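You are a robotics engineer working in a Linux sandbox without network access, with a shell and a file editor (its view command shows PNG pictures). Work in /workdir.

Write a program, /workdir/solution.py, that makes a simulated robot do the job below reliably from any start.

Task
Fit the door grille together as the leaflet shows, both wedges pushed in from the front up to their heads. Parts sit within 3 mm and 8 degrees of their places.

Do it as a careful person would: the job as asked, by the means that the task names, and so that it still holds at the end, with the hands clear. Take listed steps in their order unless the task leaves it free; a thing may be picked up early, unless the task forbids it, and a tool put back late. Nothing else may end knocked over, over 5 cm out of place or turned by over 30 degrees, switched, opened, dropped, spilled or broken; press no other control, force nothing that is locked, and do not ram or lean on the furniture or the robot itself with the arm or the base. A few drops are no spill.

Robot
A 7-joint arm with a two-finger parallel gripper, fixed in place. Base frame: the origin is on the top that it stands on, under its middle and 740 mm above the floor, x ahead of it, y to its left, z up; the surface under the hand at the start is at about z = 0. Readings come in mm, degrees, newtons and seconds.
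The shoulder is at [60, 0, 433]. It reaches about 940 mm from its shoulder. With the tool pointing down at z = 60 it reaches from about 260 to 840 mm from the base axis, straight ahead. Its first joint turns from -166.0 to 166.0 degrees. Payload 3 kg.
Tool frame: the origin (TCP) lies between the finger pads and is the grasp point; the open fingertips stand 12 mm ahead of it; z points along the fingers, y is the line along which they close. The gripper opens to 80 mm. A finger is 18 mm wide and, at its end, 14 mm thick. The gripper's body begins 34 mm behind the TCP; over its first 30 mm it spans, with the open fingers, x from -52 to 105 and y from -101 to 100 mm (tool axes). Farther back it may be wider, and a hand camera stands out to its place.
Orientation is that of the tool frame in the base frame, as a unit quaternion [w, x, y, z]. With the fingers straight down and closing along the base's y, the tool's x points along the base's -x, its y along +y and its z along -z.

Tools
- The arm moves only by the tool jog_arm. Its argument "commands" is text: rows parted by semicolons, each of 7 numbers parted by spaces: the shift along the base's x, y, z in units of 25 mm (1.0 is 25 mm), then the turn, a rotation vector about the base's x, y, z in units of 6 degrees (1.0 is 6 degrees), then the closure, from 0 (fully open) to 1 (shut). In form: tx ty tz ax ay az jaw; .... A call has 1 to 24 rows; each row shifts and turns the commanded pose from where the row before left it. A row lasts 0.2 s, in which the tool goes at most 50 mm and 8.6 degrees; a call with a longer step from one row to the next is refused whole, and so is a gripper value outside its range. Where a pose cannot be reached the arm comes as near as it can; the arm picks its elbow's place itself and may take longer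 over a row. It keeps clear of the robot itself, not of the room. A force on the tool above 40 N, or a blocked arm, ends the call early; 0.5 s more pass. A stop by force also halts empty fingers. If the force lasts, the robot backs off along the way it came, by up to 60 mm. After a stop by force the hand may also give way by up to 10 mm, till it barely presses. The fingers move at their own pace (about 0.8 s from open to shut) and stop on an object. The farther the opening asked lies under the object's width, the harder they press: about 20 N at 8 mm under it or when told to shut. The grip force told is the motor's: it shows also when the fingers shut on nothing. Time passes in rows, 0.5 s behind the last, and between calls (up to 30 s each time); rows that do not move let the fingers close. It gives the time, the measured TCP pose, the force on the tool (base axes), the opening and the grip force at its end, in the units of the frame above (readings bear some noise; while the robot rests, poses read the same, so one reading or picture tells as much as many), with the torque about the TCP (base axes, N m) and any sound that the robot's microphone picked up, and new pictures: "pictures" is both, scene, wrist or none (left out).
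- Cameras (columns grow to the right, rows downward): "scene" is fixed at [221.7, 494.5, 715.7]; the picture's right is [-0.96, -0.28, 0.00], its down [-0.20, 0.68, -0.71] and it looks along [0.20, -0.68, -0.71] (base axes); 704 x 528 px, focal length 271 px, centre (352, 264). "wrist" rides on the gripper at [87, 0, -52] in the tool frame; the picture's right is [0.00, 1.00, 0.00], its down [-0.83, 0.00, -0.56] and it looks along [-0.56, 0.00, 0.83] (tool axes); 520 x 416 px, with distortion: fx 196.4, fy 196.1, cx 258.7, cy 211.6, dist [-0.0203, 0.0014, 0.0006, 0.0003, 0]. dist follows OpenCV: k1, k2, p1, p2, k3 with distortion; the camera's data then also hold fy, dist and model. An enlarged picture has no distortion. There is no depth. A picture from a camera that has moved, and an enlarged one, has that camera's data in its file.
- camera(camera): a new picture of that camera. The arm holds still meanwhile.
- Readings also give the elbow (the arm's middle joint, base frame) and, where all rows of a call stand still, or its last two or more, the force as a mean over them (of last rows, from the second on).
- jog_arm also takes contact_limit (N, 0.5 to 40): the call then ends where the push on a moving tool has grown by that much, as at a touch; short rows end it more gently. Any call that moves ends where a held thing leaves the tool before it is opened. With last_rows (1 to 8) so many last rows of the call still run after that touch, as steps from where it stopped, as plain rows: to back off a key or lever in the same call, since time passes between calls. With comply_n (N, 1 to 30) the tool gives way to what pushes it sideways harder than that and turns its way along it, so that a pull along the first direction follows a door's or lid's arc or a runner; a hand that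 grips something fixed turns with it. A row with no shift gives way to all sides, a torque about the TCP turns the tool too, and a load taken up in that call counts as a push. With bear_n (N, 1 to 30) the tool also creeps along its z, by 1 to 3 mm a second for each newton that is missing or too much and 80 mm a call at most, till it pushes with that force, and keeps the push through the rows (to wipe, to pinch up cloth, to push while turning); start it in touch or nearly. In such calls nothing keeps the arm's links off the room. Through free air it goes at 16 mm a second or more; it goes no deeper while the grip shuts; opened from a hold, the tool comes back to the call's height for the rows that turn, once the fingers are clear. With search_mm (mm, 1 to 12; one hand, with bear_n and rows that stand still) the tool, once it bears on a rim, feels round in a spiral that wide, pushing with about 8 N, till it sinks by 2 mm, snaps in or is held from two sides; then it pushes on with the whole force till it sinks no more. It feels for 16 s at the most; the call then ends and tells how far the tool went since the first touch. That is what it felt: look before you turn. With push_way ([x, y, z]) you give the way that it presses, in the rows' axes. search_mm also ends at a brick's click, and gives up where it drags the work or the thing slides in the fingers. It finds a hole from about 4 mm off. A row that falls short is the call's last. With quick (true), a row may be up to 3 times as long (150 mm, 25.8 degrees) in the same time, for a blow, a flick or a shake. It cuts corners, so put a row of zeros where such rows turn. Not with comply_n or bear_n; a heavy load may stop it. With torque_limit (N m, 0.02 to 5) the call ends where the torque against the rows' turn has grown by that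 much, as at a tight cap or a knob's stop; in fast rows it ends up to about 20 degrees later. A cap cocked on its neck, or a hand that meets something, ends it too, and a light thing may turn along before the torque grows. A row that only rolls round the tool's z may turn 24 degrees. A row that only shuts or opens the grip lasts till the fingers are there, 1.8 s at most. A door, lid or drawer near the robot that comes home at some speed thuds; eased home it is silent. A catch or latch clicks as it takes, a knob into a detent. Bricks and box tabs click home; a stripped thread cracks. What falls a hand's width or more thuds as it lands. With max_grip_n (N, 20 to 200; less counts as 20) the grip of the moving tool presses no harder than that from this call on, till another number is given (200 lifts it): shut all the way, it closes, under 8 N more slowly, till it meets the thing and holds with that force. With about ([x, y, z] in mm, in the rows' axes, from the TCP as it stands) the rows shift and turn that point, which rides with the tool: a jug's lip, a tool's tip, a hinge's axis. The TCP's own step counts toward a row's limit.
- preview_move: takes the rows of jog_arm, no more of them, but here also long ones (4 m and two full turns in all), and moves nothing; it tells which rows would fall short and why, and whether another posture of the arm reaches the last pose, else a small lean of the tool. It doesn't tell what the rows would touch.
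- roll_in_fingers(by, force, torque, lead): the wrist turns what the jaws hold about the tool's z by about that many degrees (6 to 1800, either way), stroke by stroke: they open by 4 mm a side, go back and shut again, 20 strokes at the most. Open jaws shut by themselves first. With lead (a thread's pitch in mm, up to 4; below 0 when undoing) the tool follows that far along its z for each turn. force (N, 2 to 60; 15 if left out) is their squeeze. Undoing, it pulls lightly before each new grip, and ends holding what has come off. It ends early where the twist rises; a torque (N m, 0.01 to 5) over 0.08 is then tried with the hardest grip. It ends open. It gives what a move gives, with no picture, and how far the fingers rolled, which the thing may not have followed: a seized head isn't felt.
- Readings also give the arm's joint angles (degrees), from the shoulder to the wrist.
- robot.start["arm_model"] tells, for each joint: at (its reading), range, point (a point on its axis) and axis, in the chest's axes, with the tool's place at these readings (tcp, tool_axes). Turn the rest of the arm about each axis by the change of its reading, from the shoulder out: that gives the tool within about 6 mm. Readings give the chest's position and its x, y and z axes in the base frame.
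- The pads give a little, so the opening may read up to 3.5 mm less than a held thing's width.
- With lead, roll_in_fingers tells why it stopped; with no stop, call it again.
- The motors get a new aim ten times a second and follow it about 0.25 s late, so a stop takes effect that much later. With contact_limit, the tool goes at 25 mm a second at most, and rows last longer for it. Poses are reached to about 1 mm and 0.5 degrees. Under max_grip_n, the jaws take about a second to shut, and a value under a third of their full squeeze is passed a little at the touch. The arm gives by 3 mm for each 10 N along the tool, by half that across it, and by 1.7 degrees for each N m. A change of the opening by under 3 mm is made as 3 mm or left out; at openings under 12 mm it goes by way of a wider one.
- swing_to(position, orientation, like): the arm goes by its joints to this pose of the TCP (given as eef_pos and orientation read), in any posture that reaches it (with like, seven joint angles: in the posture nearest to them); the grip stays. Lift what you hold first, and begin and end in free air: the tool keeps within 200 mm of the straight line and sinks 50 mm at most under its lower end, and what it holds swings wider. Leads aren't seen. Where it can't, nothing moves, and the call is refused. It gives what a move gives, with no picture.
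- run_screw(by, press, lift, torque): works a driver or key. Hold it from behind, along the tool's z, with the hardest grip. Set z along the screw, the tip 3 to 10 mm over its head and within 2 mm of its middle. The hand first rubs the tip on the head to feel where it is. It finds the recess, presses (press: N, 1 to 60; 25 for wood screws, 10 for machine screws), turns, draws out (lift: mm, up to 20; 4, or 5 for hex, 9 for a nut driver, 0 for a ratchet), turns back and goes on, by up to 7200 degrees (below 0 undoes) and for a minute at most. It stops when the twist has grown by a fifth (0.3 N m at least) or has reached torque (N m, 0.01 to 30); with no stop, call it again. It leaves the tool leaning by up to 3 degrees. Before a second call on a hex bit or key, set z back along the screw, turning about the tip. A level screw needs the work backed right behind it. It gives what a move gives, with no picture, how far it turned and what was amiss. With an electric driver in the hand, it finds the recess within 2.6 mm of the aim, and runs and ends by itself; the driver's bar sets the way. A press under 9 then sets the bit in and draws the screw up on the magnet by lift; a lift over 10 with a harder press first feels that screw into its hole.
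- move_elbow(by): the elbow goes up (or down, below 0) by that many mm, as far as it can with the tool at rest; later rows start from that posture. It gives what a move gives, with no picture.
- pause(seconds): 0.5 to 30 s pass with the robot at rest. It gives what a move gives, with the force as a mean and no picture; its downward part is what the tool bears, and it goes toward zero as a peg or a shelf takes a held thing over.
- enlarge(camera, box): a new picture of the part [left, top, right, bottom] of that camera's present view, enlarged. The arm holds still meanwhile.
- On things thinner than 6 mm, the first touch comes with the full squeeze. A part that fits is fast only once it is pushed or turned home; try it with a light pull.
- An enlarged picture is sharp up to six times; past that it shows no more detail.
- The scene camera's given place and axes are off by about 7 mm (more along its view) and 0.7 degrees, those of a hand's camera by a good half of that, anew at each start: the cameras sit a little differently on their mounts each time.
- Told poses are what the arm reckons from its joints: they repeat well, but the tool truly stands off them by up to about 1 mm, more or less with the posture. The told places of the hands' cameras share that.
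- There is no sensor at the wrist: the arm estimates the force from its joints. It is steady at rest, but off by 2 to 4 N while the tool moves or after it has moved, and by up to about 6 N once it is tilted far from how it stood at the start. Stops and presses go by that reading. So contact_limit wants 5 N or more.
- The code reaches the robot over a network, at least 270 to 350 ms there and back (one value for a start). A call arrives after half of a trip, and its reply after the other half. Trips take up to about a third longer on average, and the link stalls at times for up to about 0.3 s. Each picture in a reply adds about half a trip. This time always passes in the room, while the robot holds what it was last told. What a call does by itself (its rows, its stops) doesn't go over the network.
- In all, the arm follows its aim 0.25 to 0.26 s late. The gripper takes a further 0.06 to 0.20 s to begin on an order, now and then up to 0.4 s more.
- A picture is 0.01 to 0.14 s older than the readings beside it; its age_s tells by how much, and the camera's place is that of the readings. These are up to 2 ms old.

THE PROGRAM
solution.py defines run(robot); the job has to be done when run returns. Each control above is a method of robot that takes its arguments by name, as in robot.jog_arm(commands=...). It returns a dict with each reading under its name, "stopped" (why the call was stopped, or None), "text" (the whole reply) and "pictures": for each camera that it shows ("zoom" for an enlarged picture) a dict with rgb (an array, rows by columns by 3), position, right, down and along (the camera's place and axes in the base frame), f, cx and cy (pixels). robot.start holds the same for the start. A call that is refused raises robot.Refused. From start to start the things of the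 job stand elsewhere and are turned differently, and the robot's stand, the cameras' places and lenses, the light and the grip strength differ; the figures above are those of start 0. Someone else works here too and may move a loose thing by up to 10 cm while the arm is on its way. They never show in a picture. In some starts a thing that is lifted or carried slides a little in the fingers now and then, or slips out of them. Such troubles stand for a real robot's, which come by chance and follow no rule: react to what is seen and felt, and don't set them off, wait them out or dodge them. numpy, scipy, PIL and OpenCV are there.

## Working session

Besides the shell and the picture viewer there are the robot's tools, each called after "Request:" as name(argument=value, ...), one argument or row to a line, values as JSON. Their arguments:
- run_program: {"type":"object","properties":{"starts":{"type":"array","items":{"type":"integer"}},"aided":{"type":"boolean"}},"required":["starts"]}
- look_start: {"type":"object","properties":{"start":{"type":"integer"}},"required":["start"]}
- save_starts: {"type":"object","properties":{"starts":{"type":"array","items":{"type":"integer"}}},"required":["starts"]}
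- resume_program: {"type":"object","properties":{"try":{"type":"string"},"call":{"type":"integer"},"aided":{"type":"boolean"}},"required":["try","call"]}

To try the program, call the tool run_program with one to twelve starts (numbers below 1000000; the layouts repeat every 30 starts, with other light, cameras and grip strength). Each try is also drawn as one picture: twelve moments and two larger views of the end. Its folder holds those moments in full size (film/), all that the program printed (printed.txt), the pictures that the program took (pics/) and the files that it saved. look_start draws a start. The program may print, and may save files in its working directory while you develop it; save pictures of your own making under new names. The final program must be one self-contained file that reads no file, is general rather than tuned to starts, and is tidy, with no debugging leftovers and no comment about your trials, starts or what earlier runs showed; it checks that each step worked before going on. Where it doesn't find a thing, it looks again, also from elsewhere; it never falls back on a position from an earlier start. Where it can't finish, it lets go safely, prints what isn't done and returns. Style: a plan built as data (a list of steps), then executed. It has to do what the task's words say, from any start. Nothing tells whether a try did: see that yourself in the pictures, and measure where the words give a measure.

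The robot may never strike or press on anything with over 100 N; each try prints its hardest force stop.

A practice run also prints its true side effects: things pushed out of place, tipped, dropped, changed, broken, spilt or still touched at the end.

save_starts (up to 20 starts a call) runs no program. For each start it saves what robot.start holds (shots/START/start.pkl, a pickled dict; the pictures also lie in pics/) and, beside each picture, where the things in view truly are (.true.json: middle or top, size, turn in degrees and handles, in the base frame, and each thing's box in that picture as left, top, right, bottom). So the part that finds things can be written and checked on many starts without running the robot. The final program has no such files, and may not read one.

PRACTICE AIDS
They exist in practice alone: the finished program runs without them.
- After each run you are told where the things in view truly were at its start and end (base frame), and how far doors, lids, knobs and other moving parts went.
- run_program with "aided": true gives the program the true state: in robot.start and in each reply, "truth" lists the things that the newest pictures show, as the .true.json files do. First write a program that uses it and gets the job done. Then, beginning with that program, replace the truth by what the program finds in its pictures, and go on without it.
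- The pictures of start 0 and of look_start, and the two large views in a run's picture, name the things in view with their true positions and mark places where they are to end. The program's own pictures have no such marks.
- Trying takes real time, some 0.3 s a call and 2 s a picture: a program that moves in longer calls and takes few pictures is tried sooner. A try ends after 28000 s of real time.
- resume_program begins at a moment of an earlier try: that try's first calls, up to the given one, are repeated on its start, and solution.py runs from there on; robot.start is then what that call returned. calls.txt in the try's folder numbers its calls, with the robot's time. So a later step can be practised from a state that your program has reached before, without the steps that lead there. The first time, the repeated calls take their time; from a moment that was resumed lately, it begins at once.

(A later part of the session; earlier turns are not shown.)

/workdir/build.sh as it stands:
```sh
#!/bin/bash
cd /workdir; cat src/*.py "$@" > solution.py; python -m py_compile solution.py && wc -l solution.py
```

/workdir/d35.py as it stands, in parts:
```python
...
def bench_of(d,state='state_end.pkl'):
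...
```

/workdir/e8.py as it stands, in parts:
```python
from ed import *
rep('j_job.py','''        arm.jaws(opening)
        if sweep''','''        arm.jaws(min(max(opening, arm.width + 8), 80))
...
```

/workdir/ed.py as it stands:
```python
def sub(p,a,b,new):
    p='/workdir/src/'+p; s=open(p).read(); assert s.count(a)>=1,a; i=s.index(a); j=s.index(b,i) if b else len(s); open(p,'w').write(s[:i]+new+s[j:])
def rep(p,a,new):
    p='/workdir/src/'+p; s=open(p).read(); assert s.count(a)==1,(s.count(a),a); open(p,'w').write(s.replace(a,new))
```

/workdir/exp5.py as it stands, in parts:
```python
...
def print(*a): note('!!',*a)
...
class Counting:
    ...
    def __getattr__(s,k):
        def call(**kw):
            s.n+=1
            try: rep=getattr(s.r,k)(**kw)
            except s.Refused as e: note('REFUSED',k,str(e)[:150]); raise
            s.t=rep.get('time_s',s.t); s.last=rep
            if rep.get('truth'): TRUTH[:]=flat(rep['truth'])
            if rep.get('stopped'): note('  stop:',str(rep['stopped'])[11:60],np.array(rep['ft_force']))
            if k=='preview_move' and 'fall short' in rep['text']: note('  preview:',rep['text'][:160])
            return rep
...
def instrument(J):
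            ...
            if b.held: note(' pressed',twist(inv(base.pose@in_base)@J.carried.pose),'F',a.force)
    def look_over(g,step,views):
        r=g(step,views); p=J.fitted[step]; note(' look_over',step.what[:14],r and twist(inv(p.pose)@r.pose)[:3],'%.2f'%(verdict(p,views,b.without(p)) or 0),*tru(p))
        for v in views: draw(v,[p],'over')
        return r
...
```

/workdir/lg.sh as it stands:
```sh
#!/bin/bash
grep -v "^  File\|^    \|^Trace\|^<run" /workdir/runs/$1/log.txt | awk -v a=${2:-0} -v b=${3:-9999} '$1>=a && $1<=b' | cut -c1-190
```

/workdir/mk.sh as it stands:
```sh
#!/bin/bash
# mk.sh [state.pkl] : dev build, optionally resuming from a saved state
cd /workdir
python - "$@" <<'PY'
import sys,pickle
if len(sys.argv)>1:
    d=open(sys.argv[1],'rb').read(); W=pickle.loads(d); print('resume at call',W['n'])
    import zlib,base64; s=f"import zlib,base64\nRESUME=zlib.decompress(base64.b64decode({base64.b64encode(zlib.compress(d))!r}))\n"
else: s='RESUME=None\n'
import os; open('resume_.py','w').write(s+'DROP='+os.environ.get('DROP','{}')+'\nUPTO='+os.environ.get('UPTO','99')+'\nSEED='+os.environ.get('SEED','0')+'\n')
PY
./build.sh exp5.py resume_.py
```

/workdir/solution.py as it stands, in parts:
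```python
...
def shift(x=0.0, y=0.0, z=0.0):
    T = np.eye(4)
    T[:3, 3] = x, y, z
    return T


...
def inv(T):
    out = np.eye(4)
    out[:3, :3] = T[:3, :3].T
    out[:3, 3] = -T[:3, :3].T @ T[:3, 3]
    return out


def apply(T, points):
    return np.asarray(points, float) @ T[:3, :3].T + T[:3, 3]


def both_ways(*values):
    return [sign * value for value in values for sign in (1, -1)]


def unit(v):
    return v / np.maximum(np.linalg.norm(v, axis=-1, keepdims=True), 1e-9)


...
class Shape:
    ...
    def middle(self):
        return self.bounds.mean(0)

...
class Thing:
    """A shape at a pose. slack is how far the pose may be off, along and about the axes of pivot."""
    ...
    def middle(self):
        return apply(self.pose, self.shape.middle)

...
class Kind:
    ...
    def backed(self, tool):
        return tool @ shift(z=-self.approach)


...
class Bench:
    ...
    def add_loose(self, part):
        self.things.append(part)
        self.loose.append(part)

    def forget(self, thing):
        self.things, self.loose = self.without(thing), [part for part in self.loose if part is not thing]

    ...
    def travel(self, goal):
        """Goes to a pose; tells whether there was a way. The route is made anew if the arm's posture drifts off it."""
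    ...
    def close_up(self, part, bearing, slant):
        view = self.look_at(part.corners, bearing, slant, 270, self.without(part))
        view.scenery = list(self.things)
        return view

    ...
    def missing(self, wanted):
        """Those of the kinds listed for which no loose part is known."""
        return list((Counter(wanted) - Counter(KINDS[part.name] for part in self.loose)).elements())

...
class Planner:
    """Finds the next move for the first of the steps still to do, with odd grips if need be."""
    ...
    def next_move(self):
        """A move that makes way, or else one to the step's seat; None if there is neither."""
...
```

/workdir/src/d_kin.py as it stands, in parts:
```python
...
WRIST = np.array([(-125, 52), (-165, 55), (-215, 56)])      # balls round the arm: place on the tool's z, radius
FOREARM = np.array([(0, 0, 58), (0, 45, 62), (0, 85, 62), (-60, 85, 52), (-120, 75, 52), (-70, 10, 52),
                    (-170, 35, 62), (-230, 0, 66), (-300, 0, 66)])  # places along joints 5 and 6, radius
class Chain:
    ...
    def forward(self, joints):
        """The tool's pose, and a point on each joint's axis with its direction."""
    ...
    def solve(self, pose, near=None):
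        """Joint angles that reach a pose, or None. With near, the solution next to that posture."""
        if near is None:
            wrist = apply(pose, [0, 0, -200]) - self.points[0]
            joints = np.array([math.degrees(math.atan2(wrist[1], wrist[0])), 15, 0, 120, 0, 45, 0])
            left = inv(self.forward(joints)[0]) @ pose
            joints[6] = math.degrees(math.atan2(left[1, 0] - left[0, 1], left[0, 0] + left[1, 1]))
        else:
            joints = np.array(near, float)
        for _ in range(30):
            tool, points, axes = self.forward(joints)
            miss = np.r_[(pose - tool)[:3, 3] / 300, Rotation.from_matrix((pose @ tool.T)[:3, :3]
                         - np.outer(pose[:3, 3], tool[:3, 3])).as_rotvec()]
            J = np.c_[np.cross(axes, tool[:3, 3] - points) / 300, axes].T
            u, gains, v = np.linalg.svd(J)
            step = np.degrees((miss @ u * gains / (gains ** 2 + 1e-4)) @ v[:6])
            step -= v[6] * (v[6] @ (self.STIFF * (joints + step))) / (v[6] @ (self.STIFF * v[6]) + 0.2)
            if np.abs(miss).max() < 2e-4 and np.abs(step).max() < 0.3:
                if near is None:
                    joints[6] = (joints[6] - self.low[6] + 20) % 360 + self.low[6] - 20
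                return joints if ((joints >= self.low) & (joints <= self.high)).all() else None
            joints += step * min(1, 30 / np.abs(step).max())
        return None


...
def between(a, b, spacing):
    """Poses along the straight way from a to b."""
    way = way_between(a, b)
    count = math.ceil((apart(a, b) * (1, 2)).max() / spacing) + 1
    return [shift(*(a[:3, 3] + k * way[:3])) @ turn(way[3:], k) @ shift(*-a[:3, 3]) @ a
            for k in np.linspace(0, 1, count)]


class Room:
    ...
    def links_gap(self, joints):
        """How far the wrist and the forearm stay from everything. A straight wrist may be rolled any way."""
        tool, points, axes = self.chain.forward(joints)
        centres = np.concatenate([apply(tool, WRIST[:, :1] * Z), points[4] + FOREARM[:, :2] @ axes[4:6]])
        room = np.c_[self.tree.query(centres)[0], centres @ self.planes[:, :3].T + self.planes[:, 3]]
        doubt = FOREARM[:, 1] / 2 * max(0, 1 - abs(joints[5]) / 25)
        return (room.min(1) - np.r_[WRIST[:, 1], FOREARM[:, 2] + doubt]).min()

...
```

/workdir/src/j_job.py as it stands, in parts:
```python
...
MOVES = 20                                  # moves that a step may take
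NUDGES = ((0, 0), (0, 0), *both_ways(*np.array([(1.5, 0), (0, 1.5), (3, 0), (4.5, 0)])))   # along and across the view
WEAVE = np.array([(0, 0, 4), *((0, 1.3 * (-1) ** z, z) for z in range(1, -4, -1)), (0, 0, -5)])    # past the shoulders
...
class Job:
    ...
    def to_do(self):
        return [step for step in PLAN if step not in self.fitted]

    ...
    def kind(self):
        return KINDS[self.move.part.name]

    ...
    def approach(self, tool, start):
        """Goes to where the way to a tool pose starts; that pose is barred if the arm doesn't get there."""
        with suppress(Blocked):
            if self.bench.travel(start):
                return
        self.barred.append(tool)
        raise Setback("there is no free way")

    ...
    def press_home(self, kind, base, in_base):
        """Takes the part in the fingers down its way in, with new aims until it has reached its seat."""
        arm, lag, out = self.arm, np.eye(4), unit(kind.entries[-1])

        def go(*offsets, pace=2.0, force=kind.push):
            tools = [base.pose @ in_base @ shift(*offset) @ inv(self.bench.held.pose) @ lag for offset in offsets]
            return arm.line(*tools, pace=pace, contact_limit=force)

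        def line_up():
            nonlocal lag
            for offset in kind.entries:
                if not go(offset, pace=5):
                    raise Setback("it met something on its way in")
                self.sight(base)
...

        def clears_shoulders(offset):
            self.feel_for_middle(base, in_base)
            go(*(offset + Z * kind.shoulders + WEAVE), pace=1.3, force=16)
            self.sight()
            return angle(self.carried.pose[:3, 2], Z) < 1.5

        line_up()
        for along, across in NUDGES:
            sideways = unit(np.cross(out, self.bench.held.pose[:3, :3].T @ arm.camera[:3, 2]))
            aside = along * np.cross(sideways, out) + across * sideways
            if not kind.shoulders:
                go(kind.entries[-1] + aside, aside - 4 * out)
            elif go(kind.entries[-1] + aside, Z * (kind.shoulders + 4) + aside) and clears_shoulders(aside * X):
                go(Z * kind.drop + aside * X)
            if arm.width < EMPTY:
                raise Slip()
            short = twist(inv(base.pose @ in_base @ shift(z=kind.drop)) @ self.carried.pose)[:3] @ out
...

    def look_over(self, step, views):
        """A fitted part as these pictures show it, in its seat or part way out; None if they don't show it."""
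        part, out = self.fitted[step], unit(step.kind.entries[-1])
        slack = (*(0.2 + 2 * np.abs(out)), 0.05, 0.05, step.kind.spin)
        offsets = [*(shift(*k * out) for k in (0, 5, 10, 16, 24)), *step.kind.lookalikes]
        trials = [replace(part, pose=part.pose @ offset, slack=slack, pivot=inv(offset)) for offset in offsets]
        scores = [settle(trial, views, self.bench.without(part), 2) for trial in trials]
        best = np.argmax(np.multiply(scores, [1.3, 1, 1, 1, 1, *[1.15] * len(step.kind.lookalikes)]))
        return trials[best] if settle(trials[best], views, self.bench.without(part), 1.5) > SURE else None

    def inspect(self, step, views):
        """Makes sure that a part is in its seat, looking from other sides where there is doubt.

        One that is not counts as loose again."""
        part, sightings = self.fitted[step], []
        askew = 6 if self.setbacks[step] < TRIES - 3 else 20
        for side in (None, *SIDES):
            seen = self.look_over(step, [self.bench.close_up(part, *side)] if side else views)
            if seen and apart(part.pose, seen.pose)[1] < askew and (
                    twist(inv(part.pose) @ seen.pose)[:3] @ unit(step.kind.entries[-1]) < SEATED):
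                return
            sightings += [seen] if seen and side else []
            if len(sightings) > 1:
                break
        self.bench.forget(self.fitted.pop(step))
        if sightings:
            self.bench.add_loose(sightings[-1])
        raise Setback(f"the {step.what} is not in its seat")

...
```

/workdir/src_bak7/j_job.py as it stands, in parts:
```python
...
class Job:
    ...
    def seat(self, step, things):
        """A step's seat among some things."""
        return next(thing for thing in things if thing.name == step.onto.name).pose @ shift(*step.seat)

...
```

```bash
cd /workdir && export OMP_NUM_THREADS=1 OPENBLAS_NUM_THREADS=1 && cat dev.py | head -20; cat > d94.py <<'E'
import sys,glob,os,pickle,time
import importlib.util
src=sys.argv[1]
import dev
exec(open(src).read(),dev.__dict__)
import d35
d35.__dict__.update({k:v for k,v in dev.__dict__.items() if not k.startswith('__')})
globals().update({k:v for k,v in d35.__dict__.items() if not k.startswith('__')})
np.set_printoptions(precision=0,suppress=True,linewidth=200)
def raw_gap(room,j):
    tool,points,axes=room.chain.forward(j)
    c=np.concatenate([apply(tool,WRIST[:,:1]*Z),points[4]+FOREARM[:,:2]@axes[4:6]])
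    r=np.c_[room.tree.query(c)[0],c@room.planes[:,:3].T+room.planes[:,3]]
    return (r.min(1)-np.r_[WRIST[:,1],FOREARM[:,2]]).min()
def play(d):
    st=sorted(glob.glob(d+'/state[0-9][0-9][0-9].pkl'))[0]
    J,fs,view=bench_of(d,os.path.basename(st)); b,a=J.bench,J.arm; J.barred=[]; ch=a.chain; worst=[99,'',0,0]; tag=['']; notes=[]
    def line(*goals,**k):
        room=b.room([t for t in b.things if t.name in('frame','leaflet','stand') or t.middle[2]>80])
        for goal in goals:
            j=a.joints.copy()
            for pose in between(a.aim,goal,10)[1:]:
                for _ in range(3):
                    tool,points,axes=ch.forward(j)
                    miss=np.r_[(pose-tool)[:3,3]/300,Rotation.from_matrix(pose[:3,:3]@tool[:3,:3].T).as_rotvec()]
                    Jm=np.c_[np.cross(axes,tool[:3,3]-points)/300,axes].T
                    j+=np.degrees(np.linalg.pinv(Jm)@miss)
                g=raw_gap(room,j)
                if g<worst[0]: worst[:2]=g,tag[0]
                worst[2]=max(worst[2],j[3]); worst[3]=max(worst[3],abs(j[4]))
            a.joints=j; a.aim=a.pose=goal
        return True
    def swing(last): a.joints=np.array(last); a.aim=a.pose=ch.forward(last)[0]; return True
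    a.line,a.swing=line,swing; cost=0; moves=0
    while (steps:=J.to_do()) and moves<40:
        step=steps[0]; tag[0]=step.what; moves+=1
        if b.missing([step.kind]): notes.append('missing '+step.what); break
        for odd in (False,True):
            m=Planner(b,steps,J.barred,odd).next_move()
            if m: break
        if not m: notes.append('NONE '+step.what); break
        J.move=m; kind=J.kind; tool=m.part.pose@m.grip.pose; a.opening=a.width=m.grip.opening; cost+=m.cost
        try:
            J.approach(tool,kind.backed(tool))
            line(tool); b.forget(m.part)
            if not m.grip.width: line(shift(z=15)@m.goal@m.grip.pose); b.add_loose(m.laid); continue
            line(shift(z=kind.rise)@tool); b.held=Thing(m.part.name,m.part.shape,inv(m.grip.settled)); a.width=m.grip.width; a.opening=0
            if m.laid:
                end=m.goal@m.grip.settled; J.approach(end,shift(z=kind.rise)@end); line(end); b.add_loose(m.laid)
            else:
                end=m.goal@shift(z=kind.drop)@m.grip.pose; J.approach(end,m.goal@shift(*kind.entries[0])@m.grip.pose)
                line(m.goal@shift(*kind.entries[1])@m.grip.pose,end); J.fitted[step]=Thing(kind.name,kind.shape,m.goal); b.things.append(J.fitted[step])
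            b.held=None; a.opening=a.width=m.grip.parting; line(kind.backed(end))
        except Setback as e:
            notes.append(f'{step.what}: {e}')
            if b.held: b.held=None; b.add_loose(m.part)
    print(d[5:],'fitted',len(J.fitted),'moves',moves,'cost %.0f gap %.0f %s j4 %.0f j5 %.0f'%(cost,*worst),'cpu %.0f'%time.process_time(),notes,flush=True)
for d in sys.argv[2:]: play('runs/'+d)
E
./build.sh >/dev/null; cp solution.py old_sol.py
python - <<'E'
from ed import *
rep('d_kin.py','''        """Joint angles that reach a pose, or None. With near, the solution next to that posture."""''',
'''        """Joint angles that reach a pose, or None. From a posture near, the arm gets there with the least motion."""''')
rep('d_kin.py','''            step -= v[6] * (v[6] @ (self.STIFF * (joints + step))) / (v[6] @ (self.STIFF * v[6]) + 0.2)
''','''            if near is None:
                step -= v[6] * (v[6] @ (self.STIFF * (joints + step))) / (v[6] @ (self.STIFF * v[6]) + 0.2)
''')
rep('d_kin.py','joints += step * min(1, 30 / np.abs(step).max())','joints += step * min(1, (30 if near is None else 15) / np.abs(step).max())')
rep('j_job.py','''        """Goes to where the way to a tool pose starts; that pose is barred if the arm doesn't get there."""
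        with suppress(Blocked):
            if self.bench.travel(start):
                return
''','''        """Goes to where the way to a tool pose starts; that pose is barred if the arm can't go on to it."""
        with suppress(Blocked):
            if self.bench.travel(start):
                joints = self.arm.chain.solve(tool, self.arm.joints)
                if joints is None or self.bench.room().links_gap(joints) > -5:
                    return
''')
E
./build.sh >/dev/null; cp solution.py new_sol.py
A="041_start30 034_start1 038_start32 034_start3 038_start34 040_start35 038_start36 038_start37 040_start38 034_start9 034_start10 038_start41 040_start42 038_start43 041_start44 040_start45 040_start46 041_start47 041_start48 041_start49"; echo $A > lay.txt
(timeout 560 python d94.py old_sol.py $A > old.txt 2>&1 &) ; timeout 560 python d94.py new_sol.py $A > new.txt 2>&1; sleep 5; cut -c1-220 old.txt; echo; cut -c1-220 new.txt
```

```text
import json,glob,sys,pickle,time,os
for _f in sorted(glob.glob('/workdir/src/*.py')): exec(compile(open(_f).read(),_f,'exec'))
from ortho import load,tile,ortho
np.set_printoptions(precision=2,suppress=True,linewidth=180)
def overlay(view,things,gain=1.5,sc=1,spacing=3,others=(),col=(0,255,0)):
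    im=np.clip(255*(view.rgb[:,:,::-1]/255.*gain)**0.8,0,255).astype('u1')
    im=cv2.resize(im,None,fx=sc,fy=sc,interpolation=cv2.INTER_CUBIC)
    for t in things:
        P,D,r=view.contour(t,[o for o in (*things,*others) if o is not t],spacing/sc)
        px=(view.project(apply(t.pose,P))[0]+0.5)*sc-0.5
        for p in px: im[int(round(p[1])),int(round(p[0]))]=col
    return im
def label(im,s):
    cv2.putText(im,str(s),(5,18),0,0.55,(0,255,255),1); return im
SH={'twisted picket':TWISTED,'beaded picket':BEADED,'slotted rail':SLOTTED,'cap rail':CAP,'copper ring':RING,'brass wedge':WEDGE,'ball finial':BALL,'bud finial':BUD,'leaflet':LEAFLET}
def truth(s):
    T=json.load(open(f'/workdir/shots/{s%30}/pics/000_scene.true.json'))['things']
    out=[]
    for t in T:
        if t['name'] in SH:
041_start30 fitted 14 moves 16 cost 77 gap 11 left ball finial j4 167 j5 75 cpu 24 []
034_start1 fitted 14 moves 15 cost 64 gap 20 left twisted picket j4 171 j5 49 cpu 49 []
038_start32 fitted 14 moves 16 cost 95 gap 5 bud finial j4 171 j5 47 cpu 75 []
034_start3 fitted 14 moves 15 cost 66 gap 20 left twisted picket j4 171 j5 54 cpu 101 []
038_start34 fitted 14 moves 16 cost 73 gap -6 right ball finial j4 170 j5 51 cpu 126 []
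040_start35 fitted 14 moves 17 cost 87 gap 17 left wedge j4 171 j5 52 cpu 155 []
038_start36 fitted 14 moves 17 cost 87 gap 2 left ball finial j4 170 j5 57 cpu 183 []
038_start37 fitted 14 moves 17 cost 91 gap 1 left twisted picket j4 172 j5 104 cpu 214 []
040_start38 fitted 9 moves 40 cost 363 gap 3 left wedge j4 174 j5 58 cpu 420 ['left wedge: there is no free way', 'left wedge: there is no free way', 'left wedge: there is no free way', 'left wedge: there is no free way'
034_start9 fitted 14 moves 15 cost 62 gap 22 left twisted picket j4 173 j5 54 cpu 440 []
034_start10 fitted 14 moves 15 cost 68 gap 9 right ball finial j4 167 j5 64 cpu 458 []
038_start41 fitted 14 moves 16 cost 88 gap 37 left wedge j4 172 j5 64 cpu 482 []

041_start30 fitted 14 moves 16 cost 76 gap 12 left ball finial j4 167 j5 53 cpu 23 []
034_start1 fitted 14 moves 15 cost 64 gap 20 left twisted picket j4 171 j5 49 cpu 47 []
038_start32 fitted 14 moves 16 cost 95 gap 5 bud finial j4 172 j5 35 cpu 72 []
034_start3 fitted 14 moves 15 cost 66 gap 21 left twisted picket j4 171 j5 54 cpu 97 []
038_start34 fitted 14 moves 16 cost 73 gap 15 right ball finial j4 171 j5 49 cpu 123 []
040_start35 fitted 14 moves 17 cost 87 gap 23 left wedge j4 171 j5 47 cpu 152 []
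038_start36 fitted 14 moves 17 cost 87 gap 2 left ball finial j4 170 j5 52 cpu 179 []
038_start37 fitted 14 moves 17 cost 91 gap 8 left twisted picket j4 172 j5 104 cpu 209 []
040_start38 fitted 14 moves 18 cost 99 gap 3 left wedge j4 172 j5 74 cpu 234 ['bud finial: there is no free way']
034_start9 fitted 14 moves 15 cost 62 gap 24 left twisted picket j4 169 j5 54 cpu 254 []
034_start10 fitted 14 moves 15 cost 68 gap 16 right ball finial j4 167 j5 84 cpu 274 []
038_start41 fitted 14 moves 16 cost 84 gap 37 left wedge j4 172 j5 62 cpu 297 []
040_start42 fitted 14 moves 17 cost 93 gap 8 bud finial j4 170 j5 94 cpu 349 []
038_start43 fitted 14 moves 17 cost 98 gap 1 right ball finial j4 172 j5 133 cpu 385 ['left twisted picket: there is no free way']
041_start44 fitted 10 moves 12 cost 53 gap 22 left twisted picket j4 161 j5 42 cpu 401 ['missing right wedge']
040_start45 fitted 14 moves 16 cost 72 gap 18 bud finial j4 171 j5 49 cpu 425 []
040_start46 fitted 14 moves 17 cost 92 gap 21 left twisted picket j4 168 j5 112 cpu 455 []
041_start47 fitted 14 moves 16 cost 78 gap 2 right wedge j4 171 j5 74 cpu 480 []
041_start48 fitted 10 moves 12 cost 53 gap 47 fourth ring j4 160 j5 28 cpu 495 ['missing right wedge']
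041_start49 fitted 14 moves 15 cost 71 gap 8 bud finial j4 169 j5 90 cpu 513 []
```

```bash
cd /workdir && export OMP_NUM_THREADS=1 OPENBLAS_NUM_THREADS=1 && python - <<'E'
from ed import *
rep('d_kin.py','''        if near is None:
            wrist = apply(pose, [0, 0, -200]) - self.points[0]''','''        low, high = self.low, self.high
        if near is None:
            wrist = apply(pose, [0, 0, -200]) - self.points[0]''')
rep('d_kin.py','''            joints = np.array(near, float)
''','''            joints, low, high = np.array(near, float), np.minimum(low, near - 0.5), np.maximum(high, near + 0.5)
''')
rep('d_kin.py','''                    joints[6] = (joints[6] - self.low[6] + 20) % 360 + self.low[6] - 20
                return joints if ((joints >= self.low) & (joints <= self.high)).all() else None''','''                    joints[6] = (joints[6] - low[6] + 20) % 360 + low[6] - 20
                return joints if ((joints >= low) & (joints <= high)).all() else None''')
rep('j_job.py','''NUDGES = ((0, 0), (0, 0), *both_ways(*np.array([(1.5, 0), (0, 1.5), (3, 0), (4.5, 0)])))   # along and across the view''',
'''NUDGES = (*[(0, 0)] * 3, *both_ways(*np.array([(1.5, 0), (0, 1.5), (3, 0), (4.5, 0)])))    # along and across the view''')
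rep('j_job.py','''        """Takes the part in the fingers down its way in, with new aims until it has reached its seat."""
        arm, lag, out = self.arm, np.eye(4), unit(kind.entries[-1])
''','''        """Takes the part in the fingers down its way in, with new aims until it has reached its seat.

        The third aim is where the seat was known to be before the pictures of this move."""
        arm, lag, out, known = self.arm, np.eye(4), unit(kind.entries[-1]), base.pose
''')
rep('j_job.py','''        for along, across in NUDGES:
            sideways''','''        for count, (along, across) in enumerate(NUDGES, 1):
            base.pose = known if count == 3 else base.pose
            sideways''')
rep('j_job.py','''    def look_over(self, step, views):
        """A fitted part as these pictures show it, in its seat or part way out; None if they don't show it."""
        part, out = self.fitted[step], unit(step.kind.entries[-1])
        slack = (*(0.2 + 2 * np.abs(out)), 0.05, 0.05, step.kind.spin)''','''    def look_over(self, step, views, play):
        """A fitted part as these pictures show it, in its seat or part way out; None if they don't show it.

        They may show it a little to the side, by some play."""
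        part, out = self.fitted[step], unit(step.kind.entries[-1])
        slack = (*np.maximum(play, 2.2 * np.abs(out)), 0.05, 0.05, step.kind.spin)''')
rep('j_job.py','''            seen = self.look_over(step, [self.bench.close_up(part, *side)] if side else views)''',
'''            seen = self.look_over(step, *([self.bench.close_up(part, *side)], 0.6) if side else (views, 0.2))''')
rep('../exp5.py','''def look_over(g,step,views):
        r=g(step,views);''','''def look_over(g,step,views,play):
        r=g(step,views,play);''')
rep('../exp5.py',"str(rep['stopped'])[11:60]","str(rep['stopped'])[11:75]")
E
./build.sh >/dev/null; cp solution.py new_sol.py; awk 'length>120' src/*.py
(timeout 200 python d94.py new_sol.py 040_start38 038_start43 040_start42 > a.txt 2>&1 &) ; timeout 200 python d94.py new_sol.py 038_start37 038_start36 041_start49 > b.txt 2>&1; sleep 15; cut -c1-220 a.txt b.txt
```

```text
040_start38 fitted 14 moves 18 cost 99 gap 3 left wedge j4 172 j5 74 cpu 23 ['bud finial: there is no free way']
038_start43 fitted 14 moves 17 cost 98 gap 1 right ball finial j4 172 j5 133 cpu 56 ['left twisted picket: there is no free way']
038_start37 fitted 14 moves 17 cost 91 gap 8 left twisted picket j4 172 j5 104 cpu 27 []
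038_start36 fitted 14 moves 17 cost 87 gap 2 left ball finial j4 170 j5 52 cpu 50 []
041_start49 fitted 14 moves 15 cost 71 gap 8 bud finial j4 169 j5 90 cpu 67 []
```

```bash
cd /workdir && python - <<'E'
from ed import *
rep('j_job.py','''            seen = self.look_over(step, *([self.bench.close_up(part, *side)], 0.6) if side else (views, 0.2))''',
'''            pictures = [self.bench.close_up(part, *side)] if side else views
            seen = self.look_over(step, pictures, 0.6 if side else 0.2)''')
E
cp -r src src_bak16; ./mk.sh; tail -c 300 solution.py; grep -n "^RESUME\|^DROP\|^UPTO\|^SEED" solution.py | cut -c1-100
```

```text
2590 solution.py
','a').write(traceback.format_exc())
    save(J,'state_end.pkl'); pickle.dump(VIEWS,open('views.pkl','wb'))
    print0(sum('!!' in l for l in LOG),'setbacks',len(J.fitted),'fitted; t',R.t,'cpu',round(time.process_time()),'MB',resource.getrusage(0).ru_maxrss//1024)
RESUME=None
DROP={}
UPTO=99
SEED=0
2587:RESUME=None
2588:DROP={}
2589:UPTO=99
2590:SEED=0
```

Request:
run_program(
  starts=[33,72,74,68,79,31],
  aided=true,
)

```text
start 33: the program ran to its end; ended at 828 s after 425 calls; force stops 0; side effects: none; picture: runs/048_start33/film.png
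truly, at the start (base frame, mm): twisted picket middle [10.0, -815.0, 95.0], turned 90.0 degrees; ball finial middle [96.0, -269.0, 21.0], turned 143.0 degrees; beaded picket middle [10.0, -705.0, 95.0], turned 90.0 degrees; bud finial middle [-10.0, -392.0, 22.0], turned 40.0 degrees; twisted picket middle [10.0, -760.0, 95.0], turned 90.0 degrees; ball finial middle [-22.0, -296.0, 21.0], turned -168.0 degrees; copper ring middle [170.0, -790.0, 29.0], turned 90.0 degrees; copper ring middle [110.0, -790.0, 29.0], turned 90.0 degrees; copper ring middle [170.0, -710.0, 29.0], turned 90.0 degrees; copper ring middle [110.0, -710.0, 29.0], turned 90.0 degrees; slotted rail middle [128.0, -447.0, 16.0], turned 88.0 degrees; cap rail middle [207.0, -470.0, 16.0], turned 90.0 degrees; brass wedge middle [222.0, -220.0, 10.0], turned 99.0 degrees; brass wedge middle [236.0, -271.0, 10.0], turned 59.0 degrees
truly, at the end (base frame, mm): twisted picket middle [45.0, -420.0, 99.0], turned 91.0 degrees; ball finial middle [44.0, -419.0, 190.0], turned 158.0 degrees; beaded picket middle [45.0, -470.0, 99.0], turned 90.0 degrees; bud finial middle [44.0, -470.0, 191.0], turned 25.0 degrees; twisted picket middle [45.0, -520.0, 99.0], turned 91.0 degrees; ball finial middle [45.0, -519.0, 190.0], turned 162.0 degrees; copper ring middle [45.0, -545.0, 137.0], turned 90.0 degrees; copper ring middle [45.0, -495.0, 137.0], turned 90.0 degrees; copper ring middle [45.0, -445.0, 137.0], turned 90.0 degrees; copper ring middle [45.0, -395.0, 137.0], turned 90.0 degrees; slotted rail middle [45.0, -470.0, 118.0], turned -90.0 degrees; cap rail middle [45.0, -470.0, 165.0], turned 90.0 degrees; brass wedge middle [44.0, -572.0, 179.0], turned 90.0 degrees; brass wedge middle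 [44.0, -368.0, 179.0], turned 90.0 degrees; leaflet middle [-242.0, -528.0, 133.0], turned 97.0 degrees
2 setbacks 14 fitted; t 827.3 cpu 109 MB 349

start 72: the program ran to its end; ended at 1108 s after 553 calls; force stops 0; side effects: none; picture: runs/048_start72/film.png
truly, at the start (base frame, mm): twisted picket middle [765.0, -40.0, 95.0], turned 180.0 degrees; ball finial middle [276.0, -82.0, 21.0], turned -29.0 degrees; beaded picket middle [655.0, -40.0, 95.0], turned -180.0 degrees; bud finial middle [390.0, -53.0, 22.0], turned -164.0 degrees; twisted picket middle [710.0, -40.0, 95.0], turned 180.0 degrees; ball finial middle [253.0, 111.0, 21.0], turned 162.0 degrees; copper ring middle [740.0, 120.0, 29.0], turned 180.0 degrees; copper ring middle [740.0, 60.0, 29.0], turned 180.0 degrees; copper ring middle [660.0, 120.0, 29.0], turned 180.0 degrees; copper ring middle [660.0, 60.0, 29.0], turned 180.0 degrees; slotted rail middle [419.0, 79.0, 16.0], turned -179.0 degrees; cap rail middle [420.0, 157.0, 16.0], turned 180.0 degrees; brass wedge middle [209.0, 178.0, 10.0], turned 177.0 degrees; brass wedge middle [252.0, 173.0, 10.0], turned -141.0 degrees; leaflet middle [305.0, -265.0, 133.0], turned -167.0 degrees
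truly, at the end (base frame, mm): twisted picket middle [370.0, -5.0, 99.0], turned 177.0 degrees; ball finial middle [369.0, -5.0, 190.0], turned 1.0 degrees; beaded picket middle [420.0, -5.0, 99.0], turned 175.0 degrees; bud finial middle [419.0, -5.0, 191.0], turned -74.0 degrees; twisted picket middle [470.0, -5.0, 99.0], turned -179.0 degrees; ball finial middle [469.0, -6.0, 190.0], turned 162.0 degrees; copper ring middle [445.0, -5.0, 137.0], turned -179.0 degrees; copper ring middle [495.0, -5.0, 137.0], turned -179.0 degrees; copper ring middle [344.0, -5.0, 137.0], turned -179.0 degrees; copper ring middle [395.0, -5.0, 137.0], turned -180.0 degrees; slotted rail middle [419.0, -5.0, 118.0], turned -180.0 degrees; cap rail middle [420.0, -5.0, 165.0], turned 180.0 degrees; brass wedge middle [318.0, -6.0, 179.0], turned -180.0 degrees; brass wedge middle [522.0, -6.0, 179.0], turned -180.0 degrees; leaflet middle [305.0, -265.0, 133.0], turned -167.0 degrees
3 setbacks 14 fitted; t 1107.4 cpu 183 MB 360

start 74: the program ran to its end; ended at 1139 s after 534 calls; force stops 0; side effects: none; picture: runs/048_start74/film.png
truly, at the start (base frame, mm): twisted picket middle [640.0, 513.0, 95.0], turned -135.0 degrees; ball finial middle [372.0, 219.0, 21.0], turned -3.0 degrees; beaded picket middle [562.0, 435.0, 95.0], turned -135.0 degrees; bud finial middle [334.0, 135.0, 22.0], turned -62.0 degrees; twisted picket middle [601.0, 474.0, 95.0], turned -135.0 degrees; ball finial middle [210.0, 102.0, 21.0], turned 85.0 degrees; copper ring middle [509.0, 608.0, 29.0], turned -135.0 degrees; copper ring middle [552.0, 566.0, 29.0], turned -135.0 degrees; copper ring middle [453.0, 551.0, 29.0], turned -135.0 degrees; copper ring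 middle [495.0, 509.0, 29.0], turned -135.0 degrees; slotted rail middle [294.0, 341.0, 16.0], turned -131.0 degrees; cap rail middle [257.0, 408.0, 16.0], turned -135.0 degrees; brass wedge middle [119.0, 278.0, 10.0], turned -171.0 degrees; brass wedge middle [167.0, 146.0, 10.0], turned -98.0 degrees; leaflet middle [580.0, 67.0, 133.0], turned -134.0 degrees
truly, at the end (base frame, mm): twisted picket middle [406.0, 328.0, 99.0], turned -134.0 degrees; ball finial middle [335.0, 257.0, 190.0], turned 58.0 degrees; beaded picket middle [371.0, 293.0, 99.0], turned -134.0 degrees; bud finial middle [371.0, 292.0, 191.0], turned -91.0 degrees; twisted picket middle [335.0, 257.0, 99.0], turned -136.0 degrees; ball finial middle [406.0, 328.0, 190.0], turned 104.0 degrees; copper ring middle [353.0, 275.0, 137.0], turned -135.0 degrees; copper ring middle [318.0, 239.0, 137.0], turned -135.0 degrees; copper ring middle [388.0, 310.0, 137.0], turned -136.0 degrees; copper ring middle [424.0, 346.0, 137.0], turned -135.0 degrees; slotted rail middle [371.0, 293.0, 118.0], turned 45.0 degrees; cap rail middle [371.0, 293.0, 165.0], turned -135.0 degrees; brass wedge middle [444.0, 365.0, 179.0], turned -134.0 degrees; brass wedge middle [299.0, 220.0, 179.0], turned -135.0 degrees; leaflet middle [580.0, 67.0, 133.0], turned -134.0 degrees
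3 setbacks 14 fitted; t 1138.0 cpu 210 MB 366

start 68: the program ran to its end; ended at 843 s after 441 calls; force stops 0; side effects: none; picture: runs/048_start68/film.png
truly, at the start (base frame, mm): twisted picket middle [711.0, 442.0, 95.0], turned -135.0 degrees; ball finial middle [248.0, 360.0, 21.0], turned 134.0 degrees; beaded picket middle [633.0, 364.0, 95.0], turned -135.0 degrees; bud finial middle [438.0, 286.0, 22.0], turned 90.0 degrees; twisted picket middle [672.0, 403.0, 95.0], turned -135.0 degrees; ball finial middle [161.0, 267.0, 21.0], turned 139.0 degrees; copper ring middle [580.0, 537.0, 29.0], turned -135.0 degrees; copper ring middle [622.0, 495.0, 29.0], turned -135.0 degrees; copper ring middle [523.0, 481.0, 29.0], turned -135.0 degrees; copper ring middle [566.0, 438.0, 29.0], turned -135.0 degrees; slotted rail middle [372.0, 294.0, 16.0], turned -135.0 degrees; cap rail middle [327.0, 337.0, 16.0], turned -135.0 degrees; brass wedge middle [236.0, 106.0, 10.0], turned -140.0 degrees; brass wedge middle [271.0, 152.0, 10.0], turned -119.0 degrees; leaflet middle [506.0, -7.0, 133.0], turned -125.0 degrees
truly, at the end (base frame, mm): twisted picket middle [477.0, 258.0, 99.0], turned -135.0 degrees; ball finial middle [478.0, 258.0, 190.0], turned 133.0 degrees; beaded picket middle [442.0, 223.0, 99.0], turned -134.0 degrees; bud finial middle [442.0, 224.0, 191.0], turned 118.0 degrees; twisted picket middle [407.0, 187.0, 99.0], turned -135.0 degrees; ball finial middle [408.0, 187.0, 190.0], turned 122.0 degrees; copper ring middle [388.0, 170.0, 137.0], turned -135.0 degrees; copper ring middle [459.0, 241.0, 137.0], turned -135.0 degrees; copper ring middle [494.0, 276.0, 137.0], turned -135.0 degrees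; copper ring middle [424.0, 205.0, 137.0], turned -135.0 degrees; slotted rail middle [442.0, 223.0, 118.0], turned -135.0 degrees; cap rail middle [442.0, 223.0, 165.0], turned -135.0 degrees; brass wedge middle [370.0, 151.0, 179.0], turned -135.0 degrees; brass wedge middle [515.0, 295.0, 179.0], turned -136.0 degrees; leaflet middle [506.0, -7.0, 133.0], turned -125.0 degrees
2 setbacks 14 fitted; t 842.6 cpu 106 MB 323

start 79: the program ran to its end; ended at 1370 s after 637 calls; force stops 0; side effects: none; picture: runs/048_start79/film.png
truly, at the start (base frame, mm): twisted picket middle [442.0, -710.0, 95.0], turned 135.0 degrees; ball finial middle [219.0, -568.0, 21.0], turned 33.0 degrees; beaded picket middle [364.0, -633.0, 95.0], turned 135.0 degrees; bud finial middle [185.0, -329.0, 22.0], turned -97.0 degrees; twisted picket middle [403.0, -672.0, 95.0], turned 135.0 degrees; ball finial middle [-45.0, -200.0, 21.0], turned 55.0 degrees; copper ring middle [538.0, -580.0, 29.0], turned 135.0 degrees; copper ring middle [495.0, -622.0, 29.0], turned 135.0 degrees; copper ring middle [481.0, -523.0, 29.0], turned 135.0 degrees; copper ring middle [439.0, -566.0, 29.0], turned 135.0 degrees; slotted rail middle [292.0, -372.0, 16.0], turned 135.0 degrees; cap rail middle [337.0, -327.0, 16.0], turned 135.0 degrees; brass wedge middle [219.0, -221.0, 10.0], turned 131.0 degrees; brass wedge middle [175.0, -80.0, 10.0], turned 112.0 degrees; leaflet middle [-32.0, -602.0, 133.0], turned 134.0 degrees
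truly, at the end (base frame, mm): twisted picket middle [187.0, -407.0, 99.0], turned 136.0 degrees; ball finial middle [187.0, -407.0, 190.0], turned 32.0 degrees; beaded picket middle [223.0, -442.0, 99.0], turned -102.0 degrees; bud finial middle [222.0, -442.0, 191.0], turned -58.0 degrees; twisted picket middle [258.0, -478.0, 99.0], turned 135.0 degrees; ball finial middle [259.0, -478.0, 190.0], turned 56.0 degrees; copper ring middle [171.0, -389.0, 137.0], turned 135.0 degrees; copper ring middle [277.0, -495.0, 137.0], turned 135.0 degrees; copper ring middle [206.0, -425.0, 137.0], turned 135.0 degrees; copper ring middle [242.0, -460.0, 137.0], turned 135.0 degrees; slotted rail middle [224.0, -442.0, 118.0], turned -45.0 degrees; cap rail middle [223.0, -442.0, 165.0], turned 135.0 degrees; brass wedge middle [295.0, -514.0, 179.0], turned 135.0 degrees; brass wedge middle [150.0, -370.0, 179.0], turned 135.0 degrees; leaflet middle [-32.0, -602.0, 133.0], turned 134.0 degrees
8 setbacks 14 fitted; t 1369.4 cpu 254 MB 366

start 31: the program ran to its end; ended at 731 s after 404 calls; force stops 0; side effects: none; picture: runs/048_start31/film.png
truly, at the start (base frame, mm): twisted picket middle [815.0, 10.0, 95.0], turned 180.0 degrees; ball finial middle [235.0, -68.0, 21.0], turned 138.0 degrees; beaded picket middle [705.0, 10.0, 95.0], turned -180.0 degrees; bud finial middle [524.0, -90.0, 22.0], turned 32.0 degrees; twisted picket middle [760.0, 10.0, 95.0], turned 180.0 degrees; ball finial middle [366.0, -68.0, 21.0], turned -97.0 degrees; copper ring middle [790.0, 170.0, 29.0], turned 180.0 degrees; copper ring middle [790.0, 110.0, 29.0], turned 180.0 degrees; copper ring middle [710.0, 170.0, 29.0], turned 180.0 degrees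; copper ring middle [710.0, 110.0, 29.0], turned 180.0 degrees; slotted rail middle [447.0, 146.0, 16.0], turned 175.0 degrees; cap rail middle [470.0, 207.0, 16.0], turned 180.0 degrees; brass wedge middle [281.0, 209.0, 10.0], turned 151.0 degrees; brass wedge middle [276.0, 60.0, 10.0], turned 164.0 degrees; leaflet middle [444.0, -260.0, 133.0], turned 178.0 degrees
truly, at the end (base frame, mm): twisted picket middle [521.0, 45.0, 99.0], turned -179.0 degrees; ball finial middle [522.0, 45.0, 190.0], turned 137.0 degrees; beaded picket middle [470.0, 45.0, 99.0], turned -179.0 degrees; bud finial middle [469.0, 44.0, 191.0], turned 78.0 degrees; twisted picket middle [420.0, 45.0, 99.0], turned -180.0 degrees; ball finial middle [420.0, 44.0, 190.0], turned -66.0 degrees; copper ring middle [446.0, 45.0, 137.0], turned 180.0 degrees; copper ring middle [496.0, 44.0, 137.0], turned 180.0 degrees; copper ring middle [396.0, 45.0, 137.0], turned 179.0 degrees; copper ring middle [546.0, 44.0, 137.0], turned -180.0 degrees; slotted rail middle [471.0, 45.0, 118.0], turned 180.0 degrees; cap rail middle [470.0, 44.0, 165.0], turned 180.0 degrees; brass wedge middle [572.0, 44.0, 179.0], turned -180.0 degrees; brass wedge middle [368.0, 44.0, 179.0], turned -180.0 degrees; leaflet middle [444.0, -260.0, 133.0], turned 178.0 degrees
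2 setbacks 14 fitted; t 730.9 cpu 105 MB 303
```

```bash
cd /workdir; for s in 33 72 74 68 79 31; do echo == $s; grep -E '!!|blocked|REFUSED|passed its limit|EXC' runs/048_start$s/log.txt | cut -c1-140; done
```

```text
== 33
198 405s !! second ring: it is no longer where it was
425 827s !! The grille is together.
== 72
126 266s !! beaded picket: it has left the fingers
368 731s !! cap rail: it has left the fingers
553 1107s !! The grille is together.
== 74
156 410s !! right twisted picket: there is no free way
412 916s !! right wedge: it has left the fingers
534 1138s !! The grille is together.
== 68
397 763s !! bud finial: there is no free way
441 843s !! The grille is together.
== 79
131 285s !! beaded picket: it has left the fingers
177 389s !! beaded picket: the beaded picket is not in its seat
224 500s !! beaded picket: the beaded picket is not in its seat
368 791s !! fourth ring: it has left the fingers
385 831s !! fourth ring: it has left the fingers
550 1136s !! bud finial: it is no longer where it was
579 1236s !! bud finial: it has left the fingers
637 1369s !! The grille is together.
== 31
332 611s !! left ball finial: there is no free way
404 731s !! The grille is together.
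```

```bash
cd /workdir && ./lg.sh 048_start74 148 166 | cut -c1-150; echo; ./lg.sh 048_start68 393 404 | cut -c1-150; echo; ./lg.sh 048_start31 326 340 | cut -c1-150; echo; ./lg.sh 048_start79 125 265 | cut -c1-160
```

```text
148 383s   stop: row 6: the force on the tool changed by as much as was asked; th [1.7 -1.0 2.5]
151 386s  confirm ball finial True 0.84 [0.6 -0.1 0 0.1 0 0] TRUE [2.1 1.2 -0.1] tilt 0/0
151 386s STEP right twisted picket cpu 131
151 386s TAKE brass wedge [167 146 9.0] cost 25.5 tilt 48 makeshift to [351 552]
156 410s !! right twisted picket: there is no free way
156 410s STEP right twisted picket cpu 136
156 410s TAKE brass wedge [167 146 9.0] cost 27.6 tilt 40 makeshift to [351 552]
163 435s  confirm brass wedge True 0.00 [0 -0.3 0 0 0 0] TRUE [0.4 0.5 0.5] tilt 0/0

394 760s   stop: row 14: the force on the tool changed by as much as was asked; t [-0.5 -1.0 4.7]
394 760s  pressed [0.7 0 -0.2 -0.3 -0.4 0.1] F [-0.5 -1.0 4.7]
397 763s  look_over right ball fin [-0.5 0.7 0.4] 0.65 TRUE [-0.1 -0.5 -0.3] tilt 0/0
397 763s STEP bud finial cpu 98
397 763s TAKE bud finial [440 285 22] cost 10.4 tilt 22 
397 763s !! bud finial: there is no free way
397 763s STEP bud finial cpu 98
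397 763s TAKE bud finial [440 285 22] cost 10.3 tilt 56 makeshift to [423 503]
402 777s  confirm bud finial True 0.67 [0.6 -0.4 0 0 0 0] TRUE [-1.0 0.8 0] tilt 0/0

327 601s  sight 0.87 free 0.87 [0.2 -1.3 0.1] hand [-1.0 -0.2 0 0] base [0.6 -1.2 -0.1] TRUE [-0.1 -0.4 0.2] tilt 0/0
329 608s  pressed [0.3 0.1 -0.2 -0.3 0.5 0.2] F [-2.6 13 -4.4]
332 611s  look_over right wedge [-0.1 -0.4 -0.5] 0.84 TRUE [-0.4 -0.6 0.4] tilt 0/0
332 611s STEP left ball finial cpu 93
332 611s TAKE ball finial [368 -67 21] cost 1.5 tilt 12 
332 611s !! left ball finial: there is no free way
332 611s STEP left ball finial cpu 95
332 611s TAKE ball finial [237 -69 21] cost 1.8 tilt 22 
338 625s  confirm ball finial True 0.84 [2.3 -2.3 0 0 0 0] TRUE [0.4 -1.7 -0.1] tilt 0/0

129 281s  width 9.7
131 285s   stop: ing left the tool; the commanded pose is now the measured one [1.4 0.7 -0.5]
131 285s !! beaded picket: it has left the fingers
131 285s STEP beaded picket cpu 69
136 292s  find ['beaded'] beaded [106 -73 9.9] TRUE [0.1 0 -0.9] tilt 93/93
141 314s  find ['beaded'] beaded [106 -73 9.9] TRUE [0.3 0.2 -0.9] tilt 93/92
141 314s  examine beaded picket 0.69 [106 -73 9.9] TRUE [0.3 0.2 -0.9] tilt 93/92
141 314s TAKE beaded picket [199 -315 10] cost 11.8 tilt 3 
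146 325s  confirm beaded picket True 0.65 [0.1 0.6 0.6 0 -0.1 0.1] TRUE [1.2 -0.1 -0.9] tilt 93/92
151 336s  width 9.2
159 353s  sight 0.66 free 0.66 [1.5 1.5 -7.8] hand [1.5 -0.1 1.5 -7.8] base [0.3 0.4 -0.1] TRUE [-3.4 -4.7 1.2] tilt 0/8
163 361s  sight 0.62 free 0.61 [-1.2 1.5 1.2] hand [1.8 -0.1 1.6 -8.0] base [0.4 0.4 0.1] TRUE [-2.8 -4.1 1.9] tilt 8/0
165 368s  pressed [1.0 -0.3 -2.2 -0.4 -0.4 -0.2] F [0 2.7 3.8]
169 372s  look_over beaded picket None 0.13 TRUE [21 27 -18] tilt 51/0
171 377s  look_over beaded picket None 0.02 TRUE [54 37 -72] tilt 104/0
173 380s  look_over beaded picket None 0.02 TRUE [54 37 -72] tilt 104/0
175 383s  look_over beaded picket None 0.02 TRUE [54 37 -72] tilt 104/0
177 389s  look_over beaded picket None 0.11 TRUE [54 37 -72] tilt 104/0
177 389s !! beaded picket: the beaded picket is not in its seat
177 389s STEP beaded picket cpu 85
181 399s  find ['beaded'] beaded [-12 -64 29] TRUE [0.1 0 -2.5] tilt 104/105
185 421s  find ['beaded'] beaded [-12 -63 27] TRUE [0.4 0.2 -0.4] tilt 104/103
185 421s  examine beaded picket 0.71 [-12 -63 27] TRUE [0.4 0.2 -0.4] tilt 104/103
185 421s TAKE beaded picket [276 -405 27] cost 11.4 tilt 14 
191 434s  confirm beaded picket True 0.72 [-0.3 -0.4 0.5 0 -0.2 3.8] TRUE [-0.1 -0.2 -0.8] tilt 104/103
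196 446s  width 9.5
202 458s  sight 0.63 free 0.63 [-0.2 -0.2 -0.2] hand [-0.4 -0.1 0 0.1] base [-0.1 0.1 -0.1] TRUE [1.0 0.1 -1.4] tilt 0/0
206 466s  sight 0.70 free 0.70 [-0.5 1.4 -7.1] hand [-0.9 -0.2 1.4 -7.0] base [0 -0.4 0] TRUE [-2.5 -3.3 -1.3] tilt 1/7
208 472s   stop: row 7: the force on the tool changed by as much as was asked; th [2.1 0.7 0.1]
211 473s  sight 0.64 free 0.64 [0.5 1.9 -3.4] hand [-0.6 -0.1 3.4 -10] base [0.4 -0.2 0.1] TRUE [-4.4 -5.5 1.0] tilt 7/3
212 480s   stop: row 18: the force on the tool changed by as much as was asked; t [0.6 1.0 0.6]
212 480s  pressed [-0.9 0.4 -1.6 0 0.1 0.3] F [0.6 1.0 0.6]
216 483s  look_over beaded picket None 0.14 TRUE [25 24 -18] tilt 51/0
218 489s  look_over beaded picket None 0.07 TRUE [9.5 28 -64] tilt 113/0
220 491s  look_over beaded picket None 0.06 TRUE [9.5 28 -64] tilt 113/0
222 494s  look_over beaded picket None 0.03 TRUE [9.5 28 -64] tilt 113/0
224 500s  look_over beaded picket None 0.05 TRUE [9.5 28 -64] tilt 113/0
224 500s !! beaded picket: the beaded picket is not in its seat
224 500s STEP beaded picket cpu 113
228 510s  find ['beaded'] beaded [15 -27 36] TRUE [0.2 -0.7 -1.4] tilt 113/113
233 536s  find ['beaded'] beaded [15 -26 35] TRUE [0.9 -0.5 -0.5] tilt 113/112
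233 536s  examine beaded picket 0.74 [15 -26 35] TRUE [0.9 -0.5 -0.5] tilt 113/112
233 536s TAKE beaded picket [230 -412 35] cost 10.8 tilt 53 
237 548s  confirm beaded picket True 0.68 [0.4 -0.2 -0.6 -0.1 -0.2 -0.9] TRUE [1.2 0 -0.6] tilt 113/112
242 560s  width 9.5
249 570s  sight 0.73 free 0.73 [-2.3 0.6 0.4] hand [-2.3 -0.2 0.6 0.4] base [0 0 0] TRUE [0 0 -0.4] tilt 1/0
253 577s  sight 0.79 free 0.79 [-0.2 0 -0.1] hand [-2.5 -0.2 0.6 0.3] base [-1.6 -0.8 -0.1] TRUE [0.6 0.5 -0.1] tilt 0/0
255 585s   stop: row 17: the force on the tool changed by as much as was asked; t [1.2 1.8 -0.3]
255 585s  pressed [0.1 -1.6 0.5 -0.3 -0.1 0.2] F [1.2 1.8 -0.3]
259 588s  look_over beaded picket [-0.5 -0.4 0.6] 0.71 TRUE [-0.2 -0.2 0] tilt 0/0
259 588s STEP slotted rail cpu 134
259 588s TAKE slotted rail [403 -303 4.0] cost 3.0 tilt 0 
```

```bash
cd /workdir && ls runs/048_start79/o{159,163,202,206,211}_* && python - <<'E'
import cv2,glob,numpy as np
fs=[f for n in (159,163,202,206) for f in sorted(glob.glob(f'/workdir/runs/048_start79/o{n}_*'))]
ims=[cv2.resize(cv2.imread(f),(470,376)) for f in fs]
while len(ims)%4: ims.append(ims[0]*0)
cv2.imwrite('/workdir/pics/t.png',np.vstack([np.hstack(ims[i:i+4]) for i in range(0,len(ims),4)]))
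E
```

```text
runs/048_start79/o159_034.jpg
runs/048_start79/o159_035.jpg
runs/048_start79/o163_036.jpg
runs/048_start79/o163_037.jpg
runs/048_start79/o202_048.jpg
runs/048_start79/o202_049.jpg
runs/048_start79/o206_050.jpg
runs/048_start79/o206_051.jpg
runs/048_start79/o211_052.jpg
runs/048_start79/o211_053.jpg
```

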